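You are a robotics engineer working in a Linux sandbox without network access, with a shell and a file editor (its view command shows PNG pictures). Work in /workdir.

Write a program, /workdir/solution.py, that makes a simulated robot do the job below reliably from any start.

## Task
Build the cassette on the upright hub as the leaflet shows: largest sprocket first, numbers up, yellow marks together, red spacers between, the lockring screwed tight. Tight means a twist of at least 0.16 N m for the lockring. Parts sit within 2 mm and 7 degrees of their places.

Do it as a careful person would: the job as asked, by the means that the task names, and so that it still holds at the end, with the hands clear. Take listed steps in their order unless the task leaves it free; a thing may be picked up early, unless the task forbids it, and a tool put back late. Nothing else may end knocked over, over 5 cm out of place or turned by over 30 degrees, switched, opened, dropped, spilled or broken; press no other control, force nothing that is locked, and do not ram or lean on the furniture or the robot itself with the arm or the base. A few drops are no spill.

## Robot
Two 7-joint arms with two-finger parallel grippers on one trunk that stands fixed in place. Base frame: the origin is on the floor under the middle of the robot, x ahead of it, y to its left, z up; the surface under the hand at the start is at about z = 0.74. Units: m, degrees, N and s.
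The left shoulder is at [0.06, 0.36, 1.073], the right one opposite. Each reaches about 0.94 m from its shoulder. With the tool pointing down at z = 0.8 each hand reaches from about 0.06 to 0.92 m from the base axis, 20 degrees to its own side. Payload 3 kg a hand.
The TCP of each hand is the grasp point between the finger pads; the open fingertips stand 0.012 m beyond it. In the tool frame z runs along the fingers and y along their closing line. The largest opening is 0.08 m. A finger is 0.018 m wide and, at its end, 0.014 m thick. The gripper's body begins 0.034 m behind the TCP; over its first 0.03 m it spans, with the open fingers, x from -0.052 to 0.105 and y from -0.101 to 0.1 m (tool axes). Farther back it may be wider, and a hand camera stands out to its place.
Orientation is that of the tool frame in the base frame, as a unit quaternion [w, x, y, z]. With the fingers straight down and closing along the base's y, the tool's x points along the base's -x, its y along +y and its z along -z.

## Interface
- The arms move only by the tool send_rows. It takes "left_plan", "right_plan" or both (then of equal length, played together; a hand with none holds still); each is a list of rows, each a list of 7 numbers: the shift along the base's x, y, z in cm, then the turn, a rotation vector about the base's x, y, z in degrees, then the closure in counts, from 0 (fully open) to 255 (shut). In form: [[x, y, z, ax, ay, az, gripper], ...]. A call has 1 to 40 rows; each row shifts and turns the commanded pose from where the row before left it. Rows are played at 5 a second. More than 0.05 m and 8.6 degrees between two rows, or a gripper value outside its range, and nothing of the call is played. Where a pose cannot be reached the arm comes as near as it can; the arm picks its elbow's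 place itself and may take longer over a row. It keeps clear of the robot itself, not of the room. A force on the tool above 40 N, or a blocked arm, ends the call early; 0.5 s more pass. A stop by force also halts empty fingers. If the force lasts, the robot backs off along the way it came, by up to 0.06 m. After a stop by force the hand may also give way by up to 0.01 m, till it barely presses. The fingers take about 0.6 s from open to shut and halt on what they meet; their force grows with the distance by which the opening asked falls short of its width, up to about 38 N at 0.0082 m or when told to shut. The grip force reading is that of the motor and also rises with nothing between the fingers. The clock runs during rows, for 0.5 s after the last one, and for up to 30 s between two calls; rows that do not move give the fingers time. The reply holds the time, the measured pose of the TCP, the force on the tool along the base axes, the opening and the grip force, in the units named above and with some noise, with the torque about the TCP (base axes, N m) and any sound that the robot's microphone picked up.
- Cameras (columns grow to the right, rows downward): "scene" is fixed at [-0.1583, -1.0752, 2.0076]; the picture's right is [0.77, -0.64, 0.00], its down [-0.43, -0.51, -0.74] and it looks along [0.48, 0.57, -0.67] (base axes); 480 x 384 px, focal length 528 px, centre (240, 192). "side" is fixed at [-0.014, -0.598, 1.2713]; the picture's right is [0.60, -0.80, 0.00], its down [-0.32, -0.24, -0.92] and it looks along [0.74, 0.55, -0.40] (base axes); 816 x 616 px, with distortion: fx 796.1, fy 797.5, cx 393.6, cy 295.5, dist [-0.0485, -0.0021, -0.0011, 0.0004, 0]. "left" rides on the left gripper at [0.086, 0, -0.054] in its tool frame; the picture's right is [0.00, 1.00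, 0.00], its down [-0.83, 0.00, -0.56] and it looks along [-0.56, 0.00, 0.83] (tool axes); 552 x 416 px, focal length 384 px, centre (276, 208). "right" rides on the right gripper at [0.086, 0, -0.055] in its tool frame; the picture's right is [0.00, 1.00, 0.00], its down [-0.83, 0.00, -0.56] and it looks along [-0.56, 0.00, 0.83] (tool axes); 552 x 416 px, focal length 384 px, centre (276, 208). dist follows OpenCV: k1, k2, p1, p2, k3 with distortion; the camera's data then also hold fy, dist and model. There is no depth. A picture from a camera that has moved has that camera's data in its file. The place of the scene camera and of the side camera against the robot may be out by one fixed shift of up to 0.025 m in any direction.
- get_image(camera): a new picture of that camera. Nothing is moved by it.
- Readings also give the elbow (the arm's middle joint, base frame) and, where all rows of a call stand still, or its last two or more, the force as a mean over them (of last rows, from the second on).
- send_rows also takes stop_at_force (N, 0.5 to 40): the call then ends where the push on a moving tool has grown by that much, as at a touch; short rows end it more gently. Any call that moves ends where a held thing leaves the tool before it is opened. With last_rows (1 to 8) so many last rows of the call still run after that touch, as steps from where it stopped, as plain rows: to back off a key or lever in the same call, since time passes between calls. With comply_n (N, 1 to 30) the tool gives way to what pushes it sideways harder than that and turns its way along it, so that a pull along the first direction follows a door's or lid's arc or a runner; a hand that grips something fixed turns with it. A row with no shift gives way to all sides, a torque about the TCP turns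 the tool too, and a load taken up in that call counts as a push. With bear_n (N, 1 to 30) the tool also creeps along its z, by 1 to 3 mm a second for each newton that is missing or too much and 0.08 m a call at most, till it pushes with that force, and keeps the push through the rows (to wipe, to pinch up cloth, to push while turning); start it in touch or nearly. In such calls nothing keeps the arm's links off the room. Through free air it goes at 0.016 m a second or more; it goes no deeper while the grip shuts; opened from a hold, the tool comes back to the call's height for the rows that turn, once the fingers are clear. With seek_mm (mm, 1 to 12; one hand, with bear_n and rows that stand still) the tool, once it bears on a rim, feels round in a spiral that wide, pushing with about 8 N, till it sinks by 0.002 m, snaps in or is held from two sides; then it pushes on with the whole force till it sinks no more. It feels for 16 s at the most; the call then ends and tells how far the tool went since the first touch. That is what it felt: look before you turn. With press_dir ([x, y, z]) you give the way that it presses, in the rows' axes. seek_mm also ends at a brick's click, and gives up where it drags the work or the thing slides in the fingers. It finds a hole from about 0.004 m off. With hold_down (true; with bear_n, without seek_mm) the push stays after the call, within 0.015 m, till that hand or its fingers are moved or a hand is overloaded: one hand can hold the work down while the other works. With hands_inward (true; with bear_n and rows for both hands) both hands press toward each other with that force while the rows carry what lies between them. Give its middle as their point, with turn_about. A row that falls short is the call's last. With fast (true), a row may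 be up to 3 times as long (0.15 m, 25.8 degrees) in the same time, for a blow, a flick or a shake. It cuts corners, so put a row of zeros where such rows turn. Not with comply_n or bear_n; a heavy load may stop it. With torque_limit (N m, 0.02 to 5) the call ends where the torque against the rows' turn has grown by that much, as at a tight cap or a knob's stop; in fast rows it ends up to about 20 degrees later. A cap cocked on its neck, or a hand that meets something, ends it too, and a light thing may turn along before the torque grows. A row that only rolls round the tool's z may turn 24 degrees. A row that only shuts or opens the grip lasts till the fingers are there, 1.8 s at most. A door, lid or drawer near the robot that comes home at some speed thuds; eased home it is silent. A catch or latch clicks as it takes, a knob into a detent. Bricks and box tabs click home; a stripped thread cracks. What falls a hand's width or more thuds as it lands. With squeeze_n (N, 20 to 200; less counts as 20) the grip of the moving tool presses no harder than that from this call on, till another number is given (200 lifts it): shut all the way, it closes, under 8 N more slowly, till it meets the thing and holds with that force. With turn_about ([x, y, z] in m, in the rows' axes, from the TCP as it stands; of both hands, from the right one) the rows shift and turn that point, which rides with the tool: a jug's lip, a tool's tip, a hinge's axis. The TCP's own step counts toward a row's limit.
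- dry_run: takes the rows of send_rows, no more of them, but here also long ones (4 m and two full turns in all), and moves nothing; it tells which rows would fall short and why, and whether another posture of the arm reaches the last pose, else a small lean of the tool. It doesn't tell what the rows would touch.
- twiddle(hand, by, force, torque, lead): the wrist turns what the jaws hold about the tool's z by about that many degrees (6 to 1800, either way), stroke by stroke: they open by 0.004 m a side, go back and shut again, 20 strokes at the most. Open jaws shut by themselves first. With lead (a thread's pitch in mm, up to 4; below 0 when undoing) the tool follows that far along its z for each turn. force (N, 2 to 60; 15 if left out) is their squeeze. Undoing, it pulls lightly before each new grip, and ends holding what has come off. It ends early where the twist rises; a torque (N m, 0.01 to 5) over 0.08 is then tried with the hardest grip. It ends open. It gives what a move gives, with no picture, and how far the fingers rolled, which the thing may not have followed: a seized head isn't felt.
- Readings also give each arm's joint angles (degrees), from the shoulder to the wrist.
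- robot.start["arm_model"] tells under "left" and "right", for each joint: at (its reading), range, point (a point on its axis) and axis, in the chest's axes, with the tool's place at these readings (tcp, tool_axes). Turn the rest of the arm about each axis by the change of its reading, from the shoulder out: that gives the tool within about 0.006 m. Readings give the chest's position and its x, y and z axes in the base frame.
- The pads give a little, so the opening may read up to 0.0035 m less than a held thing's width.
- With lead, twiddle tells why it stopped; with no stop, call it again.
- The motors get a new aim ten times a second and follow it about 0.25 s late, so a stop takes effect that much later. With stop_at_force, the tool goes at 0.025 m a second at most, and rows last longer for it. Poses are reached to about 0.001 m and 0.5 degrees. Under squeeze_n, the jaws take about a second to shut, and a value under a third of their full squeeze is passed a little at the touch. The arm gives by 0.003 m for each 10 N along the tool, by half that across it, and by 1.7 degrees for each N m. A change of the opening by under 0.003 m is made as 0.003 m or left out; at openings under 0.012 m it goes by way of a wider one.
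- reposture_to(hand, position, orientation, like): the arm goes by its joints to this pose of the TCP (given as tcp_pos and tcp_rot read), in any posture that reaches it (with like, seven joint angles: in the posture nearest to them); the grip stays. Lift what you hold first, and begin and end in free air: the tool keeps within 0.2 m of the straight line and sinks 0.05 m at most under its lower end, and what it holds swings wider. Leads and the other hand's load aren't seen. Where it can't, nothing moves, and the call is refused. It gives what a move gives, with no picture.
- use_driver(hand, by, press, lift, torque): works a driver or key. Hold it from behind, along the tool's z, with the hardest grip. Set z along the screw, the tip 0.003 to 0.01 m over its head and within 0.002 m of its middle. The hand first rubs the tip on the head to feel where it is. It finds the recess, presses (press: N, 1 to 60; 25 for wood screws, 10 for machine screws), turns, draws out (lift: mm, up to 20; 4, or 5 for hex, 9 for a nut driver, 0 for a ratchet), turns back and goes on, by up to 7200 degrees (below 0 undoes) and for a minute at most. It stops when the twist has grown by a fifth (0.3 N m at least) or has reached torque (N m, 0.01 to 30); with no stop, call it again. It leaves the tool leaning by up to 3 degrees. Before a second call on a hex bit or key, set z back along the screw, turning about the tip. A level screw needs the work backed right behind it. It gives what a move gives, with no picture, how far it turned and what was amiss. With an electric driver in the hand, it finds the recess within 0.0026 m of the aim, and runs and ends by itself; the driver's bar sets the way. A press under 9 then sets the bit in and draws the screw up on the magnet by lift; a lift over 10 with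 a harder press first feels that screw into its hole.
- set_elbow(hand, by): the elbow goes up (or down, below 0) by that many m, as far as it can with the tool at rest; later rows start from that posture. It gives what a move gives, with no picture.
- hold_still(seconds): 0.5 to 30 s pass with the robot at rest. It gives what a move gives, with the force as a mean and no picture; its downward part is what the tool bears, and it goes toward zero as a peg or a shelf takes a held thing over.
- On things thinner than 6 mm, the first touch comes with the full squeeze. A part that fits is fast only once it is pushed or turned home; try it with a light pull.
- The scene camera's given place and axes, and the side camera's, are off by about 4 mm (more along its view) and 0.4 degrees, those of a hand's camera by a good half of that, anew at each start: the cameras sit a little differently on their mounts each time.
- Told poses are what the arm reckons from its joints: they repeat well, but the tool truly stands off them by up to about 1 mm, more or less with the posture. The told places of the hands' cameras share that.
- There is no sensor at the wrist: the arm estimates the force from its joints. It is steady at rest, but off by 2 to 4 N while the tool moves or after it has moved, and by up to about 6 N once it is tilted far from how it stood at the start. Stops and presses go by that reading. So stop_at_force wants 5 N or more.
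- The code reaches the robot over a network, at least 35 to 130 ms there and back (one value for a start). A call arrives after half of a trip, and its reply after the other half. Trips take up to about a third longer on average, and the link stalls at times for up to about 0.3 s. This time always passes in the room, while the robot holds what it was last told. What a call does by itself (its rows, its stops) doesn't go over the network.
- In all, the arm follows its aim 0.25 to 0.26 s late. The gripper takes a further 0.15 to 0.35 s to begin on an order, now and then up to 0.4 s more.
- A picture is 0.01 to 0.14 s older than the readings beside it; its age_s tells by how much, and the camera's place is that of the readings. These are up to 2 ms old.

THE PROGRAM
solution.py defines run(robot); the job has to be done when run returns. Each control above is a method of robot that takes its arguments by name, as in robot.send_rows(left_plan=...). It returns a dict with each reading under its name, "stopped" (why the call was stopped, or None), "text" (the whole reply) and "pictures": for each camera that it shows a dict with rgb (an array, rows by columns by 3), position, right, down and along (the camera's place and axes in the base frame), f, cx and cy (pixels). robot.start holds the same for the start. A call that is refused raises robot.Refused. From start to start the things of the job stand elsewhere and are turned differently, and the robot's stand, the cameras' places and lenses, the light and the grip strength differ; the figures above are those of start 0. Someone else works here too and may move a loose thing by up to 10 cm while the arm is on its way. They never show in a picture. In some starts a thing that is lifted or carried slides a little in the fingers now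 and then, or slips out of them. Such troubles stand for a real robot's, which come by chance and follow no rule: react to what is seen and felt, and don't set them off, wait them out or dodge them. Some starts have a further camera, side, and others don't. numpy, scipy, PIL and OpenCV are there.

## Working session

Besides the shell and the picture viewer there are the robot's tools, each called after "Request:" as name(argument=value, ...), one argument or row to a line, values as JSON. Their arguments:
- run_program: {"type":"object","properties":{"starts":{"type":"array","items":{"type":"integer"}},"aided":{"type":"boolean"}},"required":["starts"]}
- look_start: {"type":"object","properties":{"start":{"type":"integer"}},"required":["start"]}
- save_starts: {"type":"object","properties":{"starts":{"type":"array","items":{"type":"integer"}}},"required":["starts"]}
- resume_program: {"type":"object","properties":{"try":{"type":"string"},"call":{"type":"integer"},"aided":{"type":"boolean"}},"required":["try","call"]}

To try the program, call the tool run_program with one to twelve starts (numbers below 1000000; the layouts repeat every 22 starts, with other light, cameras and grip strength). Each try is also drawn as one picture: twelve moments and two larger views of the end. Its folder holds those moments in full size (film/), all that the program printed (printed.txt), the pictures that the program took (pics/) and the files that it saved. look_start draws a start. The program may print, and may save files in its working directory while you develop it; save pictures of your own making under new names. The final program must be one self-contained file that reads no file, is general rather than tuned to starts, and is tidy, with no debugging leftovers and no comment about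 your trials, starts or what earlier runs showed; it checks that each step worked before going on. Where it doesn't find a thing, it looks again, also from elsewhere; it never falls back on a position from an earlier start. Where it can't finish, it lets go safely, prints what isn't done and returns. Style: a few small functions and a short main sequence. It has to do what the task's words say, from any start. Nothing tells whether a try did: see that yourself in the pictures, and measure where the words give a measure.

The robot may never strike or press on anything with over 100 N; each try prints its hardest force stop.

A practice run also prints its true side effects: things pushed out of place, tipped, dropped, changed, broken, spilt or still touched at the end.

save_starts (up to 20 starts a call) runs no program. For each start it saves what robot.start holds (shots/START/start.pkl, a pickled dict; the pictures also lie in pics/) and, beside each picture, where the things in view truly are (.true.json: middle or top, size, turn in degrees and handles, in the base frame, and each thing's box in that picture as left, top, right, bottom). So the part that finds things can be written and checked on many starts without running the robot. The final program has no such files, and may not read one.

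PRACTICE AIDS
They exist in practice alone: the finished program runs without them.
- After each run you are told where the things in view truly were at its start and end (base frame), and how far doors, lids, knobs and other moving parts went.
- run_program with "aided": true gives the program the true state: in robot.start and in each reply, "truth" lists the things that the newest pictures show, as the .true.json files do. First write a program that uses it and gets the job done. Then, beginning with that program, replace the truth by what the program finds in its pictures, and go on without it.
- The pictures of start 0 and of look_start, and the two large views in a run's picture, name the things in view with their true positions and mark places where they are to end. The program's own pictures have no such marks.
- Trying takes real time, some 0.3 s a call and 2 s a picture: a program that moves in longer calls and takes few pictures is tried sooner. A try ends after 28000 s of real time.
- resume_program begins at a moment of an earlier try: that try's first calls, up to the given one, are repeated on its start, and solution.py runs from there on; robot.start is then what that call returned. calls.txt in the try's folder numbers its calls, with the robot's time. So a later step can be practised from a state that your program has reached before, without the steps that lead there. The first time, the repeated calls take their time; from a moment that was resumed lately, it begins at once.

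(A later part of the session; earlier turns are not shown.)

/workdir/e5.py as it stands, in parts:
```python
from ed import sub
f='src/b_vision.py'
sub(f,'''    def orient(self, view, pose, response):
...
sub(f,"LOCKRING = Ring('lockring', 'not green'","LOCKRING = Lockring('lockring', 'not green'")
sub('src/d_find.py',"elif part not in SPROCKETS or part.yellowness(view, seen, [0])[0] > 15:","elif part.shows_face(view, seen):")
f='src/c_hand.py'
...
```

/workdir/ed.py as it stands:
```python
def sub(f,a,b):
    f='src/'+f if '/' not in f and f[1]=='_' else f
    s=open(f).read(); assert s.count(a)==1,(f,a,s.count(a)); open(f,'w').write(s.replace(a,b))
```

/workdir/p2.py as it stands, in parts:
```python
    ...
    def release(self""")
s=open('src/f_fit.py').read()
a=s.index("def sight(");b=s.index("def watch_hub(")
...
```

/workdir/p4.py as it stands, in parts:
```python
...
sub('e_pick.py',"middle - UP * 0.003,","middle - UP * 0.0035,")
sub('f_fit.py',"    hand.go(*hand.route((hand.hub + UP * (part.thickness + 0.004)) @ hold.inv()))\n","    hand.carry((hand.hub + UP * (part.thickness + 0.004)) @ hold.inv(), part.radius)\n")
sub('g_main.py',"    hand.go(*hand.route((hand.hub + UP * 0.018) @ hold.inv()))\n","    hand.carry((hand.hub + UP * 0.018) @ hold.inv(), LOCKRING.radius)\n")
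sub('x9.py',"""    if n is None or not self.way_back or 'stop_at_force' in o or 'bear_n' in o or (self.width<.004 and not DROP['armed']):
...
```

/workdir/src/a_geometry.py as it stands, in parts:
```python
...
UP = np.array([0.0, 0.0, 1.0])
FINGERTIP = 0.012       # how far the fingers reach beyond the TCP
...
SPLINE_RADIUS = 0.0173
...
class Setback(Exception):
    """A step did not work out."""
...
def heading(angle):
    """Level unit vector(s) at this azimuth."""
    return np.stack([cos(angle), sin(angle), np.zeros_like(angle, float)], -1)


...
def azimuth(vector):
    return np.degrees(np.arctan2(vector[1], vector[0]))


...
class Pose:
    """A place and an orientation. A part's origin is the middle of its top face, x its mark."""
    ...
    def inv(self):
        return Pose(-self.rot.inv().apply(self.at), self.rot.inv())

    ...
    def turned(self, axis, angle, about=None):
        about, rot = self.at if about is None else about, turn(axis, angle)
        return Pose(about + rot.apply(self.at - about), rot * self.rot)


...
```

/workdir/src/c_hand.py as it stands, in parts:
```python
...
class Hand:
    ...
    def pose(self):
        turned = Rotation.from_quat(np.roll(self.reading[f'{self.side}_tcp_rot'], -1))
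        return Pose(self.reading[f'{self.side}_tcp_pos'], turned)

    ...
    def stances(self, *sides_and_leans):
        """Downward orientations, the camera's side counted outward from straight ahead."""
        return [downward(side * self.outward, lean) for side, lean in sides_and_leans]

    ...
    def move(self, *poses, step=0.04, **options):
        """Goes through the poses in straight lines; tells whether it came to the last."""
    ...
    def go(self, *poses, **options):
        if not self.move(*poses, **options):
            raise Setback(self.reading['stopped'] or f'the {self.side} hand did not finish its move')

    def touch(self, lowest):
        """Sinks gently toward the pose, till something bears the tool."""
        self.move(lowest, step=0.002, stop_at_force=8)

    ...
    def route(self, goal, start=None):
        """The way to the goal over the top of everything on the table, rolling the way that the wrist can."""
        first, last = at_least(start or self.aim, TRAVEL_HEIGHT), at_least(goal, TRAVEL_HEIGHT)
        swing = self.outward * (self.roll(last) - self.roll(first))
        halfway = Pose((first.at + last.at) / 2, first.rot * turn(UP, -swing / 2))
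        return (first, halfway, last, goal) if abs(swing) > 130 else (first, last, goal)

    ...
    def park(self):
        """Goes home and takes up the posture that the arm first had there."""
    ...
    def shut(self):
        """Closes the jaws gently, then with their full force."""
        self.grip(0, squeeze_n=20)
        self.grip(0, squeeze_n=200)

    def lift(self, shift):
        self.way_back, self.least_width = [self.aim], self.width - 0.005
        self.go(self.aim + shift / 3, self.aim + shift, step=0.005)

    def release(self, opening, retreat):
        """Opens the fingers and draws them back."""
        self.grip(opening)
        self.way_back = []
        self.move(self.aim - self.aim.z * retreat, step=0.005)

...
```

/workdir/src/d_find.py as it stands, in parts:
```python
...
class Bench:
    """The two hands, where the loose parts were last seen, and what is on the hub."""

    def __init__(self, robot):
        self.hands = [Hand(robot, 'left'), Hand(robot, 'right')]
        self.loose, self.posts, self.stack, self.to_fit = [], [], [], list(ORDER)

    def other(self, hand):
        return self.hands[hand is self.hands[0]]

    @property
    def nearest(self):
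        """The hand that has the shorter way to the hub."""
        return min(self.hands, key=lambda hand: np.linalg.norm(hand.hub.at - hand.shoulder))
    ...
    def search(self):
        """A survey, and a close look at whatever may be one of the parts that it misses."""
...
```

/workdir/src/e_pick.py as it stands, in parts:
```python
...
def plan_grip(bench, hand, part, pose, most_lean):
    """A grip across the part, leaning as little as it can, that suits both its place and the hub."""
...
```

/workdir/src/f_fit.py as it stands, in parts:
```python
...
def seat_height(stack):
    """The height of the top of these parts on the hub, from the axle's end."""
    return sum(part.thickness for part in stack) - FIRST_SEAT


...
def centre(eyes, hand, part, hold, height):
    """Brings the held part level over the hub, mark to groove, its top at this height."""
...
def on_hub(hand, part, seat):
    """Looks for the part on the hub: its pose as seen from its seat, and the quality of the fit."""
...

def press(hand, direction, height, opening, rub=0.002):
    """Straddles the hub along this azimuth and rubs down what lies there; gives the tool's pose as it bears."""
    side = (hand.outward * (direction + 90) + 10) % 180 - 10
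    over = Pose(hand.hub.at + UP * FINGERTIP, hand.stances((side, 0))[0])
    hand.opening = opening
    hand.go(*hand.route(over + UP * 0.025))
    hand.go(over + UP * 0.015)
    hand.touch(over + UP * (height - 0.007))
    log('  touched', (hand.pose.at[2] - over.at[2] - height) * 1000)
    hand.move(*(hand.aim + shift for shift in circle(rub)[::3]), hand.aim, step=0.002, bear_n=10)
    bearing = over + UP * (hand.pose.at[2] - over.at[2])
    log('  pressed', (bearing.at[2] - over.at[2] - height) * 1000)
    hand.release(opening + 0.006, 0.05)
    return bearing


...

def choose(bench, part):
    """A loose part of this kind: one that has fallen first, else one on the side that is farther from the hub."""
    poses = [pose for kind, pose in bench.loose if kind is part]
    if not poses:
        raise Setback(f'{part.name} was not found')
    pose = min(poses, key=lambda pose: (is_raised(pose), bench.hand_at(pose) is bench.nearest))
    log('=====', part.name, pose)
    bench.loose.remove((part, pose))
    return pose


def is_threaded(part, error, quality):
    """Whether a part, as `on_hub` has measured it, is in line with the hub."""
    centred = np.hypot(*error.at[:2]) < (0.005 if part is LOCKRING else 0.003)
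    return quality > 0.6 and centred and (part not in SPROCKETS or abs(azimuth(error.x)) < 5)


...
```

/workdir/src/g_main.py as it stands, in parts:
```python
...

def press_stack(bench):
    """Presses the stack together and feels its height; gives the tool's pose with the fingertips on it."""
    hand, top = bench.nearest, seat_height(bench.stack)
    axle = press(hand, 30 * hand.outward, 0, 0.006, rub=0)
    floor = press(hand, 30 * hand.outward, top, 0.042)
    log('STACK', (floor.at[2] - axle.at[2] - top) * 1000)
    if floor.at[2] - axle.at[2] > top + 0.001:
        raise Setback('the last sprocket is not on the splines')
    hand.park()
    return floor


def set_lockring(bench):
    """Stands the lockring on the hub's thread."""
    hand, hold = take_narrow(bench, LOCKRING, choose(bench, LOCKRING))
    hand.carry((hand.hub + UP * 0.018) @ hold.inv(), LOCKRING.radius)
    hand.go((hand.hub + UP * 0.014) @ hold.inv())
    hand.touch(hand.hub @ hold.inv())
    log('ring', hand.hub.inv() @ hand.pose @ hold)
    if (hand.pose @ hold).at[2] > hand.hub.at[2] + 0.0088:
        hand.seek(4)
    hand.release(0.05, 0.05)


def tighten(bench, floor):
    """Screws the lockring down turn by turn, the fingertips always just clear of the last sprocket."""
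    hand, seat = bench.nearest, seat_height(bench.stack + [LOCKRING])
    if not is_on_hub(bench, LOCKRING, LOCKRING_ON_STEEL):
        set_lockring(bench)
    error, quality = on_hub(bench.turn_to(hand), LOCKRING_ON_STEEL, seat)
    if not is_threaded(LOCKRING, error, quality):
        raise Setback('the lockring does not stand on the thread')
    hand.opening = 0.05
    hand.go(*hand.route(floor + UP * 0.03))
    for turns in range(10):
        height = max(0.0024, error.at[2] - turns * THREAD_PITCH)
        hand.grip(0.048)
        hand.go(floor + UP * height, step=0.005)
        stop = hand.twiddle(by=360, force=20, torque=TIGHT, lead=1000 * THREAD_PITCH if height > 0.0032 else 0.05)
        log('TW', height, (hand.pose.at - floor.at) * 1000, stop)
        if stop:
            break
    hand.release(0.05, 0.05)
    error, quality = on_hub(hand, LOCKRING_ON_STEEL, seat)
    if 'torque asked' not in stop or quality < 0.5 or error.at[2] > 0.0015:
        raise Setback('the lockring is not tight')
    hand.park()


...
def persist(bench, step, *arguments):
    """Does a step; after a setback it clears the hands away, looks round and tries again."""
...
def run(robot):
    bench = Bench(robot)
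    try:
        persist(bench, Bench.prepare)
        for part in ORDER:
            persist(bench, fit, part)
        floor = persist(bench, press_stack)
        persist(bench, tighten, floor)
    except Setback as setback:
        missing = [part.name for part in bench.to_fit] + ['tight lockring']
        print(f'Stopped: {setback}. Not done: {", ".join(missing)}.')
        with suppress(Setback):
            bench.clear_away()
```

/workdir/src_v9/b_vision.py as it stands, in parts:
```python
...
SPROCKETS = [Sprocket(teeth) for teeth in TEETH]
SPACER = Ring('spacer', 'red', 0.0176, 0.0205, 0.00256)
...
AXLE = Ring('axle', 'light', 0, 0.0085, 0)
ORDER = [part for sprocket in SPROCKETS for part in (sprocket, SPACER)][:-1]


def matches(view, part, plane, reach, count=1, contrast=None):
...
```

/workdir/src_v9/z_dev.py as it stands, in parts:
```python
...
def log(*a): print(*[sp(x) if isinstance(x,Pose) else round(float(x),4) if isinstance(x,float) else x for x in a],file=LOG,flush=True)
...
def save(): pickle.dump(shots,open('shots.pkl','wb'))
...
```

```bash
cd /workdir && for k in 46 45; do echo "=== $k"; awk '/DROP/{f=1} f' runs/058_start$k/log.txt | grep "DROP\|SEAT\|STACK\|SETB\|limit\|SOUND" | sed -E 's/^\[[0-9]+\]//; s/SEAT sprocket 12/S/; s/ +/ /g' | tr '\n' '|' | sed 's/DROP/\n/g' | cut -c1-330; echo; done; grep -B12 -A3 SETBACK runs/058_start45/log.txt | head -30 | cut -c1-160; awk '/===== sprocket 22/{f=1} /===== spacer/{f=0} f' runs/058_start46/log.txt | cut -c1-130; awk '/===== sprocket 20/{f=1} /===== spacer/{f=0} f' runs/058_start46/log.txt | grep -A9 SEAT | cut -c1-130; grep -A12 "DROP hang 0" runs/058_start46/log.txt | cut -c1-130
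```

```text
=== 46

 hang 0|STACK -0.88|S [ 1.49 -0.57 -0.11] yaw -0.5 tilt 4.3 -42 0.98|S [0.94 0.04 0.09] yaw 0.2 tilt 3.7 -1 0.92|S [-0.24 -0.14 -1.4 ] yaw 0.2 tilt 0.6 -11 0.91|
 hang 1|STACK -1.18|S [0. 1.44 0.51] yaw 0.4 tilt 4.2 70 0.88|S [-1.17 1.15 0.54] yaw 2.4 tilt 3.1 162 0.89|S [-0.16 1.03 -0.07] yaw 1.8 tilt 3.0 110 0.87|S [-0.43 0.88 0.4 ] yaw 2.7 tilt 2.6 159 0.85|SETBACK sprocket 12 does not lie on its seat|
 hang 2|STACK 0.72|S [ 0.14 -0.93 0.23] yaw -0.9 tilt 3.3 -112 0.93|S [-0.11 -0.09 -1.38] yaw -0.4 tilt 0.4 -27 0.91|
 hang 3|STACK -1.38|S [ 1.67 -0.55 0.18] yaw 0.1 tilt 4.4 -40 0.97|S [ 1.16 0.36 -0.06] yaw 0.8 tilt 4.1 42 0.93|S [ 1.85 -0.4 -0.04] yaw -0.4 tilt 4.0 -17 0.95|S [ 1.15 -0.44 0.16] yaw -0.4 tilt 4.2 -48 0.94|SETBACK sprocket 12 does not lie on its seat|
 hang 4|STACK 1.12|S [2.01 1.68 0.46] yaw -0.2 tilt 4.6 49 0.9|S [2.66 1.52 0.05] yaw -0.1 tilt 5.2 44 0.93|S [ 3.44 1.07 -0.14] yaw -0.1 tilt 4.5 19 0.96|S [3.1 0.65 0.11] yaw 0.8 tilt 4.7 8 0.98|SETBACK sprocket 12 does not lie on its seat|
 hang 5|STACK 1.12|S [-0.23 1.64 0.45] yaw 0.1 tilt 3.6 107 0.82|S [-1.18 1.08 0.39] yaw 1.1 tilt 4.0 165 0.91|S [-0.32 1.11 0. ] yaw 0.7 tilt 2.9 114 0.86|S [-0.22 1.26 0.06] yaw 0.5 tilt 2.6 71 0.86|SETBACK sprocket 12 does not lie on its seat|
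 hang 6|STACK 0.82|S [ 0.89 -0.06 0.17] yaw 3.1 tilt 4.2 30 0.9|S [ 0.8 -0.4 0.43] yaw 2.8 tilt 2.8 14 0.94|S [ 1.24 -0.16 0.61] yaw 2.7 tilt 2.7 21 0.92|S [ 0.72 -0.74 -0.01] yaw 1.7 tilt 4.0 -25 0.93|SETBACK sprocket 12 does not lie on its seat|
 hang 7|STACK -1.28|S [ 1.08 0.21 -0.33] yaw -4.0 tilt 3.9 2 0.97|S [-0.17 0.44 0.21] yaw -1.6 tilt 1.3 42 0.89|STACK -1.28|

=== 45

 hang 0|STACK -1.38|S [2.19 0.32 0.2 ] yaw -0.3 tilt 3.2 6 0.72|S [ 1.5 -0.1 0.12] yaw -0.8 tilt 3.3 4 0.65|S [ 2.04 -1.17 0.6 ] yaw -0.5 tilt 4.4 -53 0.79|S [ 2.63 -1.11 0.46] yaw 0.8 tilt 4.1 -30 0.75|SETBACK sprocket 12 does not lie on its seat|
 hang 1|STACK 1.12|S [-1.06 1.44 0.52] yaw -0.9 tilt 3.7 139 0.7|S [-0.1 0.05 -0.9 ] yaw 0.5 tilt 0.5 -152 0.76|
 hang 2|STACK -1.38|S [-0.31 -1.17 0.51] yaw -0.3 tilt 3.2 -115 0.91|S [-0.81 -1.01 0.3 ] yaw -3.0 tilt 3.0 -156 0.96|S [-0.93 -1.11 0.29] yaw -5.2 tilt 2.9 -156 0.95|S [-0.7 -0.51 0.78] yaw -6.3 tilt 1.7 178 0.87|SETBACK sprocket 12 does not lie on its seat|
 hang 3|STACK 0.82|S [0.97 0.73 0.63] yaw 0.6 tilt 3.3 58 0.77|S [ 2.3 -0.79 0.41] yaw 0.4 tilt 4.5 -11 0.74|S [ 0.94 -0.57 -0.22] yaw 2.0 tilt 3.9 -10 0.69|S [ 1.17 -1.09 0.47] yaw 2.7 tilt 3.7 -22 0.7|SETBACK sprocket 12 does not lie on its seat|
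 hang 4|STACK 1.02|S [ 2.45 0.58 -0.11] yaw -0.5 tilt 4.2 22 0.83|S [ 1.71 -0.64 0.33] yaw -0.0 tilt 3.8 -28 0.69|S [ 0.87 -0.55 0.12] yaw 1.5 tilt 3.5 -9 0.76|S [ 1.36 -0.9 0.24] yaw 2.8 tilt 4.0 -17 0.69|SETBACK sprocket 12 does not lie on its seat|
 hang 5|STACK 1.12|S [-1.61 0.17 0.52] yaw -0.0 tilt 4.9 179 0.94|S [-0.03 -0.12 -0.65] yaw 0.2 tilt 0.1 34 0.7|
 hang 6|STACK -1.28|S [ 0.13 -0.15 -0.46] yaw 0.3 tilt 0.7 -165 0.73|
 hang 7|STACK -1.18|S [ 0.89 -0.2 0.21] yaw -2.5 tilt 3.1 -29 0.79|S [ 0.14 -0.34 -0.59] yaw -0.8 tilt 0.3 -147 0.69|STACK -1.18|

[114]  sight rel [ 0.98 -0.26  1.06] yaw 0.3 tilt 0.4 140 0.86 moved [ 0.26 -0.24  0.13]
[115]  sight rel [-0.18 -0.46  0.3 ] yaw -0.2 tilt 0.3 -49 0.82 moved [-0.27 -0.06  0.26]
   MISS right [0.06 0.21 4.01] 0.2298 [766.3  84.2 908.4]
  reached [-0.08 -0.19 -1.99] yaw -0.1 tilt 0.2@-28 release -0.0097
[116]  sight rel [-1.24  0.62  3.24] yaw -0.7 tilt 5.3 -142 0.8 moved [ 0.35  0.1  -0.07]
   MISS right [-0.48 -1.08  0.87] 2.0678 [766.8  83.6 912.4]
[117]  sight rel [-0.15 -0.97  2.52] yaw -0.1 tilt 2.1 -143 0.83 moved [-0.1   0.2   0.66]
   MISS right [-1.19 -2.36  1.7 ] 1.8914 [766.   82.4 912.6]
[118]  sight rel [-0.58 -1.46  1.56] yaw -0.1 tilt 1.7 -134 0.83 moved [ 0.01 -0.08 -1.16]
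   MISS right [-1.77 -1.16  0.45] 1.5148 [765.   82.9 912.5]
[119]  sight rel [-1.62 -1.72  1.75] yaw -0.1 tilt 1.5 -147 0.84 moved [-0.19  0.1   0.27]
   right t=1044.6 [765.1  82.7 912.7] F[-1.7, 0.0, 0.2] w0.0689   an: row 1 (row 1: the arm is stretched; short by 0.003 m and 1.0 degrees) right 
SETBACK the right hand did not finish its move
[120][121]   ELBOW [0.124, 0.366, 1.3929] [0.58 0.36 1.05] home [0.124, 0.366, 1.3929] [ 13.  -0. -13.  -0.  -1.   0.   0.]
   right t=1047.4 [762.9  81.1 950.1] F[-0.8, 0.1, -0.3] w0.0689   an: row 2 (row 2: the arm is stretched; short by 0.02 m and 0.0 degrees) right j
[122][123][124][125]   ELBOW [0.124, 0.3657, 1.3929] [0.58 0.36 1.05] home [0.124, 0.3657, 1.3929] [ 12.  -0. -12.   0.  -1.   0.   0.]
--
  pressed 0.391
   MISS left [-1.44  0.54 -7.1 ] 0.4722 [766.9  84.9 957.1]
[161]SEAT sprocket 12 [ 2.04 -1.17  0.6 ] yaw -0.5 tilt 4.4 -53 0.79
   left t=1449.1 [767.5  85.  914.2] F[1.7, 0.8, 0.9] w0.0374   stopped in row 13 (left hand): FORCE
  touched 0.391
  pressed 0.291
   MISS left [-1.46  1.18 -6.6 ] 0.1621 [767.3  85.  957.5]
[162]SEAT sprocket 12 [ 2.63 -1.11  0.46] yaw 0.8 tilt 4.1 -30 0.75
   left t=1471.5 [767.7  84.4 914.2] F[1.3, -1.0, 0.8] w0.0374   stopped in row 12 (left hand): FORCE
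  touched 0.391
  pressed -0.009
   MISS left [-0.85  0.83 -5.9 ] 0.162 [767.6  84.5 957.9]
SETBACK sprocket 12 does not lie on its seat
===== sprocket 22 [871.34 160.6  776.85] yaw -155.2 tilt 0.2@-170
[79]inspect sprocket 22 [870.68 160.71 776.71] yaw -155.2 tilt 0.2@-94 1.0 [81.26]
[80]inspect sprocket 22 [876.97 163.42 774.89] yaw -154.0 tilt 28.8@25 1.0 [118.98]
  width 0.0012
  mark off -0.7744 True
[81][82]  sight rel [ 0.4   0.23 12.82] yaw -0.6 tilt 0.8 29 0.85 moved [-0.7  -0.54  1.23]
[83]  sight rel [-0.38 -0.56  1.25] yaw -0.1 tilt 0.1 112 0.88 moved [ 0.11  0.6  -0.22]
[84]  sight rel [0.23 0.26 0.85] yaw -0.1 tilt 0.1 25 0.87 moved [ 0.11  0.08 -0.1 ]
  reached [ 0.07  0.44 -6.35] yaw -0.1 tilt 0.1@-154 release -0.0079
   ELBOW [0.1241, 0.3731, 1.393] [0.58 0.36 1.05] home [0.124, 0.364, 1.3928] [ 1.  0. -1. -0. -0.  0.  0.]
[85]SEAT sprocket 22 [-0.28  0.08 -0.13] yaw -0.2 tilt 0.3 -96 0.85
[98]SEAT sprocket 20 [ 0.17 -0.02  7.6 ] yaw 0.4 tilt 9.6 1 0.91
   right t=829.9 [768.5 -14.  895.8] F[0.4, 0.0, 0.1] w0.0375   stopped in row 21 (right hand): FORCE
  touched 0.5616
  pressed -0.2384
   MISS right [-0.85 -0.28 -6.8 ] 0.1146 [768.3 -14.3 938.2]
[99]SEAT sprocket 20 [-0.11 -0.28  0.55] yaw 0.8 tilt 0.2 -106 0.9
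DROP hang 0
   right t=1268.7 [767.7 -14.3 915.2] F[0.0, -0.7, 0.3] w0.0066   stopped in row 11 (right hand): FORCE
  touched 0.8016
  pressed 0.8016
   MISS right [ 0.08  0.16 -5.7 ] 0.2291 [767.5 -14.4 959.5]
   right t=1283.1 [768.5 -14.3 912.2] F[-0.4, -0.2, 1.0] w0.0417   stopped in row 13 (right hand): FORCE
  touched 0.3216
  pressed -0.0784
   MISS right [-0.99 -0.74 -6.7 ] 0.584 [767.6 -14.6 955.1]
STACK -0.88
grip sprocket 12 side 6 lean 0.0
[159]  sight rel [-0.4   1.66  3.58] yaw 0.4 tilt 0.6 -110 0.71 moved [-0.45 -0.83  0.5 ]
[160]  sight rel [-0.39  0.27  1.44] yaw 0.5 tilt 0.6 -129 0.7 moved [ 0.14 -0.33 -0.24]
```

```bash
cd /workdir && python - <<'E'
from ed import sub
s=open('src/f_fit.py').read()
a=s.index('def press(hand');b=s.index('def choose(')
s=s[:a]+'''def astride(hand, direction, opening):
    """Brings the jaws over the hub along this azimuth; gives the pose with the fingertips level with the axle's end."""
    side = (hand.outward * (direction + 90) + 10) % 180 - 10
    over = Pose(hand.hub.at + UP * FINGERTIP, hand.stances((side, 0))[0])
    hand.opening = opening
    hand.go(*hand.route(over + UP * 0.025))
    hand.go(over + UP * 0.015)
    return over


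def press(hand, direction, height, opening):
    """Presses down on what lies on the hub at about this height; gives the tool's pose as it bears."""
    over = astride(hand, direction, opening)
    hand.touch(over + UP * (height - 0.007))
    bearing = over + UP * (hand.pose.at[2] - over.at[2])
    log('  pressed', (bearing.at[2] - over.at[2] - height) * 1000)
    hand.release(opening + 0.006, 0.05)
    return bearing


def nudge(hand, direction, height):
    """Pushes the last sprocket from its low side till the hub stops it, so that it drops off the splines' rim."""
    around = astride(hand, direction, 2 * LAST.radius + 0.014) + UP * (height - 0.0025)
    hand.touch(around)
    hand.move(hand.aim - heading(direction) * 0.01, step=0.001, stop_at_force=8)
    log('  nudged', (hand.pose.at - around.at) * 1000)
    hand.move(around, around + UP * 0.05, step=0.01)


def feels_home(bench, hand, seat):
    """Whether the last sprocket, which sinks only by its thickness, is felt to lie as far under the axle's end as it should."""
    axle = press(hand, 30 * hand.outward, 0, 0.006)
    bench.floor = press(hand, 30 * hand.outward, seat, 0.042)
    log('STACK', (bench.floor.at[2] - axle.at[2] - seat) * 1000)
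    return bench.floor.at[2] - axle.at[2] < seat + 0.0005


def settle(bench, part):
    """Sees that the part lies on its seat, and helps it home if it hangs on the splines."""
    hand, seat = bench.nearest, seat_height(bench.stack + [part])
    for attempt in range(5):
        error, quality = on_hub(hand, part, seat)
        straight = part is SPACER or error.tilt < 2 and abs(azimuth(error.x)) < 5
        home = feels_home(bench, hand, seat) if part is LAST and straight else -0.004 < error.at[2] < 0.0015
        if quality > 0.45 and straight and home:
            return hand.park()
        low_side = azimuth(hand.hub.x) + azimuth(error.z)
        if part is LAST:
            nudge(hand, low_side, seat)
        else:
            press(hand, low_side + 20 * attempt, seat, 2 * SPLINE_RADIUS + 0.003)
    raise Setback(f'{part.name} does not lie on its seat')


'''+s[b:]
open('src/f_fit.py','w').write(s)
sub('f_fit.py',"""    return quality > 0.6 and centred and (part not in SPROCKETS or abs(azimuth(error.x)) < 5)
""","""    turned_right = part not in SPROCKETS or abs(azimuth(error.x)) < 5
    return quality > 0.6 and centred and turned_right and (part is not LAST or error.tilt < 2)
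""")
sub('b_vision.py',"""for part in (sprocket, SPACER)][:-1]
""","""for part in (sprocket, SPACER)][:-1]
LAST = ORDER[-1]
""")
s=open('src/g_main.py').read()
a=s.index('def press_stack');b=s.index('def set_lockring')
s=s[:a]+s[b:]
open('src/g_main.py','w').write(s)
sub('g_main.py',"def tighten(bench, floor):","def tighten(bench):")
sub('g_main.py',"hand.route(floor + UP * 0.03)","hand.route(bench.floor + UP * 0.03)")
sub('g_main.py',"hand.go(floor + UP * height","hand.go(bench.floor + UP * height")
sub('g_main.py',"(hand.pose.at - floor.at)","(hand.pose.at - bench.floor.at)")
sub('g_main.py',"""        floor = persist(bench, press_stack)
        persist(bench, tighten, floor)
""","""        persist(bench, tighten)
""")
sub('d_find.py','''    """The two hands, where the loose parts were last seen, and what is on the hub."""
''','''    """The two hands, where the loose parts were last seen, and what is on the hub.

    `floor` is the tool's pose with the fingertips on the finished stack.
    """
''')
sub('d_find.py',"""        self.loose, self.posts, self.stack, self.to_fit = [], [], [], list(ORDER)
""","""        self.loose, self.posts, self.stack, self.to_fit, self.floor = [], [], [], list(ORDER), None
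""")
E
cat > x13.py <<'E'

def run(robot):
    b=Bench(robot)
    try:
        persist(b,Bench.prepare)
        for part in ORDER: persist(b,fit,part)
        hand,part,top=b.nearest,LAST,seat_height(ORDER);b.stack.pop()
        for k in range(10):
            log('DROP hang',k)
            grip=plan_grip(b,hand,part,hand.hub+UP*top,21);tool=(hand.hub+UP*top)@grip
            hand.opening=.066;hand.go(*hand.route(tool+UP*.03));hand.go(tool+UP*.01);hand.touch(tool+UP*.0005);hand.shut();hand.lift(UP*.006)
            hold,hub=centre(hand,hand,part,grip.inv(),.001)
            hand.go(hand.aim.turned(UP,(0,0,0,0,0,0,3,-3,2,-2)[k])+heading(k*100)*(.0009,.0013,.0009,.0013,.002,.002,0,0,.001,.001)[k],step=.002)
            hand.touch(hand.aim-UP*.005);hand.release(.062,0);hand.move(hand.aim+UP*.05,step=.01)
            try: settle(b,part)
            except Setback as e: log('SETBACK',e);hand.park()
        b.to_fit=[LAST];b.search();persist(b,fit,LAST);persist(b,tighten)
        log('END')
    except Setback as e: log('GAVE UP',e)
    finally: save()
E
python mk.py x13.py
```

```text
(no output)
```

Request:
run_program(
  starts=[44,45],
)

```text
start 44: the program ran to its end; ended at 2448 s after 1356 calls; force stops 2, the hardest at 41 N; side effects: none; picture: runs/059_start44/film.png
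truly, at the start (base frame, m): cassette sprocket middle [0.845, 0.318, 0.775], turned -73.0 degrees; cassette sprocket middle [0.832, 0.158, 0.775], turned -73.0 degrees; cassette sprocket middle [0.722, 0.355, 0.775], turned -93.0 degrees; cassette sprocket middle [0.714, 0.25, 0.775], turned -109.0 degrees; cassette sprocket middle [0.706, 0.138, 0.775], turned -126.0 degrees; spacer ring middle [0.624, 0.357, 0.775], turned -94.0 degrees; spacer ring middle [0.618, 0.282, 0.775], turned -94.0 degrees; spacer ring middle [0.613, 0.208, 0.775], turned -94.0 degrees; spacer ring middle [0.607, 0.133, 0.775], turned -94.0 degrees; cassette sprocket middle [0.817, -0.209, 0.775], turned -99.0 degrees; cassette sprocket middle [0.816, -0.369, 0.775], turned -97.0 degrees; cassette sprocket middle [0.686, -0.218, 0.775], turned -122.0 degrees; cassette sprocket middle [0.691, -0.358, 0.775], turned -122.0 degrees; spacer ring middle [0.595, -0.175, 0.775], turned -90.0 degrees; spacer ring middle [0.594, -0.25, 0.775], turned -90.0 degrees; spacer ring middle [0.593, -0.325, 0.775], turned -90.0 degrees
truly, at the end (base frame, m): cassette sprocket middle [0.768, -0.015, 0.865], turned -90.0 degrees; cassette sprocket middle [0.768, -0.015, 0.878], turned -90.0 degrees; cassette sprocket middle [0.768, -0.015, 0.899], turned -91.0 degrees; cassette sprocket middle [0.768, -0.015, 0.886], turned -90.0 degrees; cassette sprocket middle [0.768, -0.015, 0.894], turned -91.0 degrees; spacer ring middle [0.768, -0.015, 0.871], turned -79.0 degrees; spacer ring middle [0.768, -0.015, 0.867], turned -91.0 degrees; spacer ring middle [0.768, -0.015, 0.876], turned -89.0 degrees; spacer ring middle [0.768, -0.015, 0.88], turned -90.0 degrees; cassette sprocket middle [0.768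, -0.015, 0.874], turned -89.0 degrees; cassette sprocket middle [0.768, -0.015, 0.869], turned -90.0 degrees; cassette sprocket middle [0.768, -0.015, 0.882], turned -89.0 degrees; cassette sprocket middle [0.768, -0.015, 0.89], turned -89.0 degrees; spacer ring middle [0.768, -0.015, 0.892], turned -106.0 degrees; spacer ring middle [0.768, -0.015, 0.884], turned -91.0 degrees; spacer ring middle [0.768, -0.015, 0.897], turned -92.0 degrees
Trying again: lockring is not where it was

start 45: the program ran to its end; ended at 2358 s after 1362 calls; force stops 0; side effects: none; picture: runs/059_start45/film.png
truly, at the start (base frame, m): cassette sprocket middle [0.873, 0.459, 0.775], turned -70.0 degrees; cassette sprocket middle [0.868, 0.299, 0.775], turned -70.0 degrees; cassette sprocket middle [0.749, 0.491, 0.775], turned -91.0 degrees; cassette sprocket middle [0.745, 0.385, 0.775], turned -107.0 degrees; cassette sprocket middle [0.742, 0.273, 0.775], turned -123.0 degrees; spacer ring middle [0.65, 0.489, 0.775], turned -92.0 degrees; spacer ring middle [0.648, 0.414, 0.775], turned -92.0 degrees; spacer ring middle [0.646, 0.339, 0.775], turned -92.0 degrees; spacer ring middle [0.644, 0.264, 0.775], turned -92.0 degrees; cassette sprocket middle [0.863, -0.127, 0.775], turned -95.0 degrees; cassette sprocket middle [0.871, -0.287, 0.775], turned -93.0 degrees; cassette sprocket middle [0.733, -0.144, 0.775], turned -119.0 degrees; cassette sprocket middle [0.746, -0.283, 0.775], turned -119.0 degrees; spacer ring middle [0.639, -0.106, 0.775], turned -87.0 degrees; spacer ring middle [0.643, -0.181, 0.775], turned -87.0 degrees; spacer ring middle [0.646, -0.256, 0.775], turned -87.0 degrees
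truly, at the end (base frame, m): cassette sprocket middle [0.768, 0.085, 0.865], turned -90.0 degrees; cassette sprocket middle [0.769, 0.085, 0.878], turned -90.0 degrees; cassette sprocket middle [0.768, 0.085, 0.899], turned -91.0 degrees; cassette sprocket middle [0.768, 0.085, 0.886], turned -91.0 degrees; cassette sprocket middle [0.768, 0.085, 0.894], turned -91.0 degrees; spacer ring middle [0.768, 0.085, 0.897], turned -91.0 degrees; spacer ring middle [0.768, 0.085, 0.884], turned -88.0 degrees; spacer ring middle [0.768, 0.085, 0.888], turned -83.0 degrees; spacer ring middle [0.768, 0.085, 0.892], turned -91.0 degrees; cassette sprocket middle [0.768, 0.085, 0.874], turned -89.0 degrees; cassette sprocket middle [0.768, 0.085, 0.869], turned -91.0 degrees; cassette sprocket middle [0.768, 0.085, 0.882], turned -89.0 degrees; cassette sprocket middle [0.768, 0.085, 0.89], turned -91.0 degrees; spacer ring middle [0.768, 0.085, 0.88], turned -91.0 degrees; spacer ring middle [0.768, 0.085, 0.867], turned -91.0 degrees; spacer ring middle [0.768, 0.085, 0.871], turned -91.0 degrees
```

```bash
cd /workdir; for k in 44 45; do echo "=== $k"; awk '/DROP/{f=1} f' runs/059_start$k/log.txt | grep "DROP\|SEAT\|STACK\|SETB\|limit\|SOUND\|nudged" | sed -E 's/^(\[[0-9]+\])+//; s/SEAT sprocket 12/S/; s/ +/ /g; s/([0-9]\.[0-9])[0-9]+/\1/g; s/yaw /y/; s/tilt /t/' | tr '\n' '|' | sed 's/DROP/\n/g' | cut -c1-420; echo; done; awk '/===== lockring/{f=1} f' runs/059_start44/log.txt | grep -v "ELBOW" | cut -c1-150 | head -30
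```

```text
=== 44

 hang 0|S [1.6 0.3 1.3] y-0.4 t3.0 29 0.7| nudged [-6.7 -3.0 1.0]|S [-0.2 -0.2 0.1] y-0.3 t0.4 -150 0.7|STACK -0.7|
 hang 1|S [0.7 2.0 1.4] y-0.2 t4.0 58 0.7| nudged [-3.9 -7.2 1.5]|S [-0.2 -0.3 0.3] y-0.7 t0.3 -157 0.8|STACK -0.7|
 hang 2|S [ 0.4 -0.1 0.8] y0.4 t3.3 -3 0.7| nudged [-8.1 0.4 0.5]|S [-0.3 0.1 0.2] y-0.6 t0.3 -129 0.8|STACK -0.7|
 hang 3|S [ 1.5 -0.7 1.0] y0.4 t4.3 -37 0.8| nudged [-5.7 5.5 0.7]|S [-0. 0.0 0.4] y1.3 t0.4 -145 0.8|STACK -0.8|
 hang 4|S [3.0 1.0 1.2] y-0.2 t4.4 25 0.7| nudged [-5.6 -2.7 0.1]|S [-0.2 -0.2 0.3] y0.1 t0.5 -147 0.8|STACK -0.7|
 hang 5|S [-1.3 1.3 2.1] y-0.8 t4.6 164 0.8| nudged [ 7.1 -1.3 0.4]|S [-0.7 0.5 1.5] y-0.4 t3.9 159 0.8| nudged [ 7.8 -2.8 0.1]|S [ 0.3 -0.3 0.7] y-0.6 t0.5 -137 0.8|STACK -0.9|
 hang 6|S [ 0.8 -0.3 1.6 ] y2.6 t2.0 9 0.7|STACK 1.3| nudged [-8.2 -1.2 0.4]|S [-0.3 -0.2 0.1] y1.3 t0.5 -142 0.8|STACK -0.8|
 hang 7|S [0.2 0.3 1.3] y-2.1 t3.3 -5 0.8| nudged [-7.2 0.0 0.4]|S [-0.2 0.1 0.5] y-1.0 t0.4 -120 0.8|STACK -0.6|
 hang 8|S [1.4 1.0 1.7] y1.8 t3.9 59 0.7| nudged [-4.3 -6.3 0.0]|S [-0.3 -0.2 0.2] y-0.3 t0.2 -123 0.8|STACK -0.8|
 hang 9|S [-0.2 0.0 -0.3] y-1.3 t0.3 -122 0.8|STACK -0.8| left t=2097.4 [577.2 519.5 970. ] F[-2.4, -6.4, 3.2] w0.0 stopped in row 9 (left hand): the force on the tool passed its limit at 40 N (the readings are from after the stop)| left t=2098.6 [581.1 517.9 967.9] F[-1.8, -1.7, 2.0] w0.0 stopped in row 4 (left hand): the force on the tool passed its limit at 41 N (the readings are from after the stop)|S [-0.2 0.0 0

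=== 45

 hang 0|S [ 1.5 -0.1 1.4] y-0.3 t3.4 -4 0.7| nudged [-6.4 1.4 0.0]|S [-0.1 0.0 0.9] y-0.3 t0.8 -179 0.7|STACK -0.9|
 hang 1|S [0.6 0.4 1.7] y-0.9 t2.8 16 0.7| nudged [-7.3 -0.9 0.0]|S [ 0.0 -0.3 1.1] y0.2 t0.8 171 0.7|STACK -0.7|
 hang 2|S [-0.0 -0.3 0.6] y-0.3 t0.7 172 0.6|STACK -0.6|
 hang 3|S [ 2.2 -0.9 2.4] y0.6 t3.5 -36 0.7| nudged [-5.6 4.1 -0.7]|S [ 0.0 -0. 1.2] y0.8 t0.6 148 0.7|STACK -0.6|
 hang 4|S [1.9 1.3 2.0] y-0.1 t4.1 50 0.7| nudged [-4.9 -5.7 -0.4]|S [-0.0 -0.4 1.0] y-0.8 t0.6 135 0.7|STACK -0.6|
 hang 5|S [-0.4 1.1 1.8] y-0.7 t3.2 124 0.6| nudged [ 6.1 -6.0 -0.7]|S [ 0.7 -0.3 1.6] y0.1 t0.7 -180 0.7|STACK -0.6|
 hang 6|S [ 0.9 -0.3 1.4] y2.8 t2.6 11 0.6| nudged [-6.7 -1.4 -0.4]|S [ 0.0 -0.3 1.1] y1.0 t0.5 133 0.7|STACK -0.6|
 hang 7|S [-0.3 -0.6 1.8] y-2.5 t1.9 178 0.9|STACK -0.9|
 hang 8|S [1.0 1.3 2.0] y1.7 t3.7 60 0.7| nudged [-4.0 -7.0 -0.2]|S [ 0.1 -0.3 1.4] y-0.2 t0.5 167 0.7|STACK -0.7|
 hang 9|S [-0.0 0.0 0.8] y-1.5 t0.7 167 0.8|STACK -0.9|S [0.2 0.0 0.9] y-1.2 t0.7 172 0.7|S [0.1 0.0 0.6] y-1.3 t0.5 -173 0.7|STACK -0.6|SEAT lockring [0.1 0.4 6.1] y0.3 t0.5 177 0.8|SEAT lockring [-0.6 -0.1 -0.2] y0.3 t1.2 113 0.9|

===== lockring [635.21 -32.63 748.35] yaw -0.0 tilt 2.9@-120
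[214]inspect lockring [633.53 -33.07 744.33] yaw 0.7 tilt 0.0@0 0.95 
  lettering 1.2506763
grip lockring side -180 lean -0.0
[215]take lockring [614.91 -44.98 749.04] yaw -179.3 tilt 3.5@171 0.0
SETBACK lockring is not where it was
[221][222][223]survey missing [] ['lockring [593.86  19.65 748.39] yaw -0.0 tilt 2.7@-117']
===== lockring [593.86  19.65 748.39] yaw -0.0 tilt 2.7@-117
[224]inspect lockring [593.99  19.99 745.95] yaw 0.0 tilt 0.0@0 0.9833 
  lettering 1.1955255
grip lockring side 0 lean 0.0
[225]take lockring [591.48  18.96 748.51] yaw 180.0 tilt 3.7@-169 0.8167
  miss [ 0.22 -0.26  0.59]
  gripped 0.0389
   right t=2223.8 [767.8 -14.8 917.6] F[1.4, 0.3, 0.1] w0.0389   stopped in row 8 (right hand): FORCE
ring [-0.02 -0.4   8.02] yaw 0.1 tilt 0.2@0
[226]SEAT lockring [-0.9  -0.14  4.77] yaw 1.2 tilt 0.9 38 0.88
TW 0.0048 [0.3  0.44 4.4 ] 
TW 0.0038 [0.4  0.84 3.7 ] 
TW 0.0028 [0.3  0.14 2.1 ] 
TW 0.0024 [0.3  0.54 0.4 ] 
TW 0.0024 [-0.1   0.14  2.4 ] 
TW 0.0024 [0.4  0.54 1.4 ] the twist at the wrist rose to the torque asked for
[227]SEAT lockring [-0.99 -0.12 -1.53] yaw 0.7 tilt 0.6 8 0.97
END
```

```bash
cd /workdir && awk '/DROP hang 9/{f=1} /===== lockring/{f=0} f' runs/059_start44/log.txt | cut -c1-200 | sed -n 8,40p; awk '$2>2030 && $2<2125' runs/059_start44/calls.txt | grep -v dry_run | tr '\n' ';' | sed 's/ s / /g'
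```

```text
   right t=1989.6 [767.6 -15.1 911.7] F[2.2, 0.1, 3.0] w0.0418   stopped in row 13 (right hand): FORCE
  pressed 0.5278
STACK -0.88
[199][200][201]   ELBOW [0.124, 0.362, 1.3931] [0.58 0.36 1.05] home [0.124, 0.362, 1.3931] [-4.  0.  4. -0.  0.  0.  0.]
[202][203][204]survey missing ['sprocket 12'] ['lockring [635.21 -32.63 748.35] yaw -0.0 tilt 2.9@-120']
 suspect sprocket 12 [686.81 151.71 773.85] yaw -1.7 tilt 48.4@-170
[205]inspect sprocket 12 [708.27 238.99 775.12] yaw -15.4 tilt 68.1@73 0.1942 [0.32]
[206]inspect sprocket 12 [696.29 160.49 764.02] yaw -21.4 tilt 60.3@56 0.1887 [0.03]
[207]inspect sprocket 12 [710.14 148.37 774.14] yaw -11.0 tilt 64.4@76 0.3235 [0.]
[208]inspect sprocket 12 [691.73 125.55 786.98] yaw -29.3 tilt 68.2@30 0.2551 [0.96]
   ELBOW [0.1219, 0.3911, 1.3922] [0.58 0.36 1.05] home [0.1229, 0.3639, 1.3929] [ 3. -0. -3.  0.  0.  0.  0.]
 suspect sprocket 12 [629.35 486.37 779.96] yaw 5.6 tilt 52.6@101
[209]inspect sprocket 12 [570.9  478.88 821.14] yaw 18.9 tilt 55.9@160 0.1724 [0.]
[210]inspect sprocket 12 [564.42 474.76 795.02] yaw -2.2 tilt 5.9@-16 0.1203 [0.]
   left t=2094.9 [573.6 482.1 970.1] F[-0.7, 0.3, 0.7] w0.0621   can't take that pose from this posture; short by 0.001 m and 7.0 degrees) right_
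   left t=2097.4 [577.2 519.5 970. ] F[-2.4, -6.4, 3.2] w0.0621   stopped in row 9 (left hand): the force on the tool passed its limit at 40 N (the readings are from after the stop)
   left t=2098.6 [581.1 517.9 967.9] F[-1.8, -1.7, 2.0] w0.0621   stopped in row 4 (left hand): the force on the tool passed its limit at 41 N (the readings are from after the stop)
[211]inspect sprocket 12 [616.52 517.73 788.28] yaw 6.7 tilt 10.1@130 0.0755 [0.]
   ELBOW [0.2482, 0.3992, 1.3371] [0.59 0.48 0.86] home [0.1232, 0.3599, 1.3939] [-10.  -0.  10.   0.   1.   0.  -1.]
[212]SEAT sprocket 12 [-0.21  0.06  0.03] yaw -1.1 tilt 0.4 -132 0.8
[213]SEAT sprocket 12 [-0.02  0.05  0.64] yaw -1.0 tilt 0.5 180 0.83
   right t=2131.3 [768.3 -15.3 915. ] F[2.1, 0.3, 2.2] w0.0058   stopped in row 12 (right hand): FORCE
  pressed 1.3078
   right t=2141.9 [767.9 -15.2 911.7] F[0.2, 0.4, 3.2] w0.0418   stopped in row 13 (right hand): FORCE
  pressed 0.5278
STACK -0.78
1233 2052.4 send_rows;1234 2052.4 get_image;1236 2056.4 send_rows;1237 2056.5 get_image;1239 2065.0 send_rows;1240 2065.0 get_image;1242 2069.9 send_rows;1243 2070.0 get_image;1244 2079.1 send_rows;1245 2081.2 reposture_to;1247 2084.1 send_rows;1248 2084.2 get_image;1250 2088.9 send_rows;1251 2089.0 get_image;1253 2094.9 send_rows;1255 2097.4 send_rows;1257 2098.6 send_rows;1259 2103.2 send_rows;1260 2103.3 get_image;1261 2111.8 send_rows;1263 2115.0 send_rows;1264 2115.1 get_image;1265 2118.8 send_rows;1267 2122.0 send_rows;1268 2122.0 get_image;
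```

```bash
cd /workdir && ls runs/059_start44/film; python - <<'E'
import cv2,glob,json,numpy as np
a=cv2.imread('start0/pics/000_scene.png');b=cv2.imread('start0/pics/000_side.png')
a=cv2.resize(a,None,fx=616/384,fy=616/384)
cv2.imwrite('v/a.png',np.hstack([a,b]))
E
cat kin.py | head -40
```

```text
00_0s.png
01_80s.png
02_138s.png
03_250s.png
04_384s.png
05_594s.png
06_815s.png
07_1062s.png
08_1306s.png
09_1607s.png
10_1975s.png
11_2448s.png
from dev import *
exec(open('src/c_hand.py').read())
st=pickle.load(open('shots/0/start.pkl','rb'))
AM=st['arm_model'];CH=np.array([0,0,1.073])
def fk(side,q):
    m=AM[side];T=Pose(CH);pts=[]
    for a,p,ax,qq in zip(m['at'],m['point'],m['axis'],q):
        pts.append(T.place(p));T=T@Pose([0,0,0]).turned(np.array(ax)/np.linalg.norm(ax),qq-a,np.array(p))
    return T@Pose(m['tcp'],Rotation.from_matrix(np.array(m['tool_axes']).T)),np.array(pts)
def ik(side,goal,q0,fix=None):
    lo,hi=np.array(AM[side]['range']).T
    def f(q):
        T,_=fk(side,q);e=goal.inv()@T
        return np.r_[e.at*1000,e.rot.as_rotvec()*300,[] if fix is None else [(q[fix[0]]-fix[1])]]
    r=least_squares(f,np.clip(q0,lo+1,hi-1),bounds=(lo,hi));return r.x,np.abs(r.fun).max()
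class R: start=st
L,Rt=Hand(R,'left'),Hand(R,'right')
if __name__=='__main__':
    for side,q in(('left',[86.1,95.7,-63.9,91.1,76.3,-27.6,-71.4]),('right',[88.1,99.0,-67.7,99.0,64.3,-25.6,-53.8])):
        T,p=fk(side,q);print(T.at.round(3),'elbow',p[3].round(3),'wrist',p[4].round(3))
    rng=np.random.default_rng(0)
    for h,y in((L,-.065),(L,.085),(Rt,-.085)):
      for A in(-20,-10,0,10,20):
        goal=Pose([.768,y,.89]-heading(A*h.outward)*.05,h.edgewise(A*h.outward,0));out=[]
        for k in range(25):
            lo,hi=np.array(AM[h.side]['range']).T
            q,e=ik(h.side,goal,rng.uniform(lo,hi))
            if e<.05:
                T,p=fk(h.side,q);out.append((round(p[4][2],3),p[3].round(2).tolist(),q.round().tolist()))
        print(h.side,y,A,len(out))
        for o in sorted(out,reverse=True)[::4][:5]:print('   ',*o)
```

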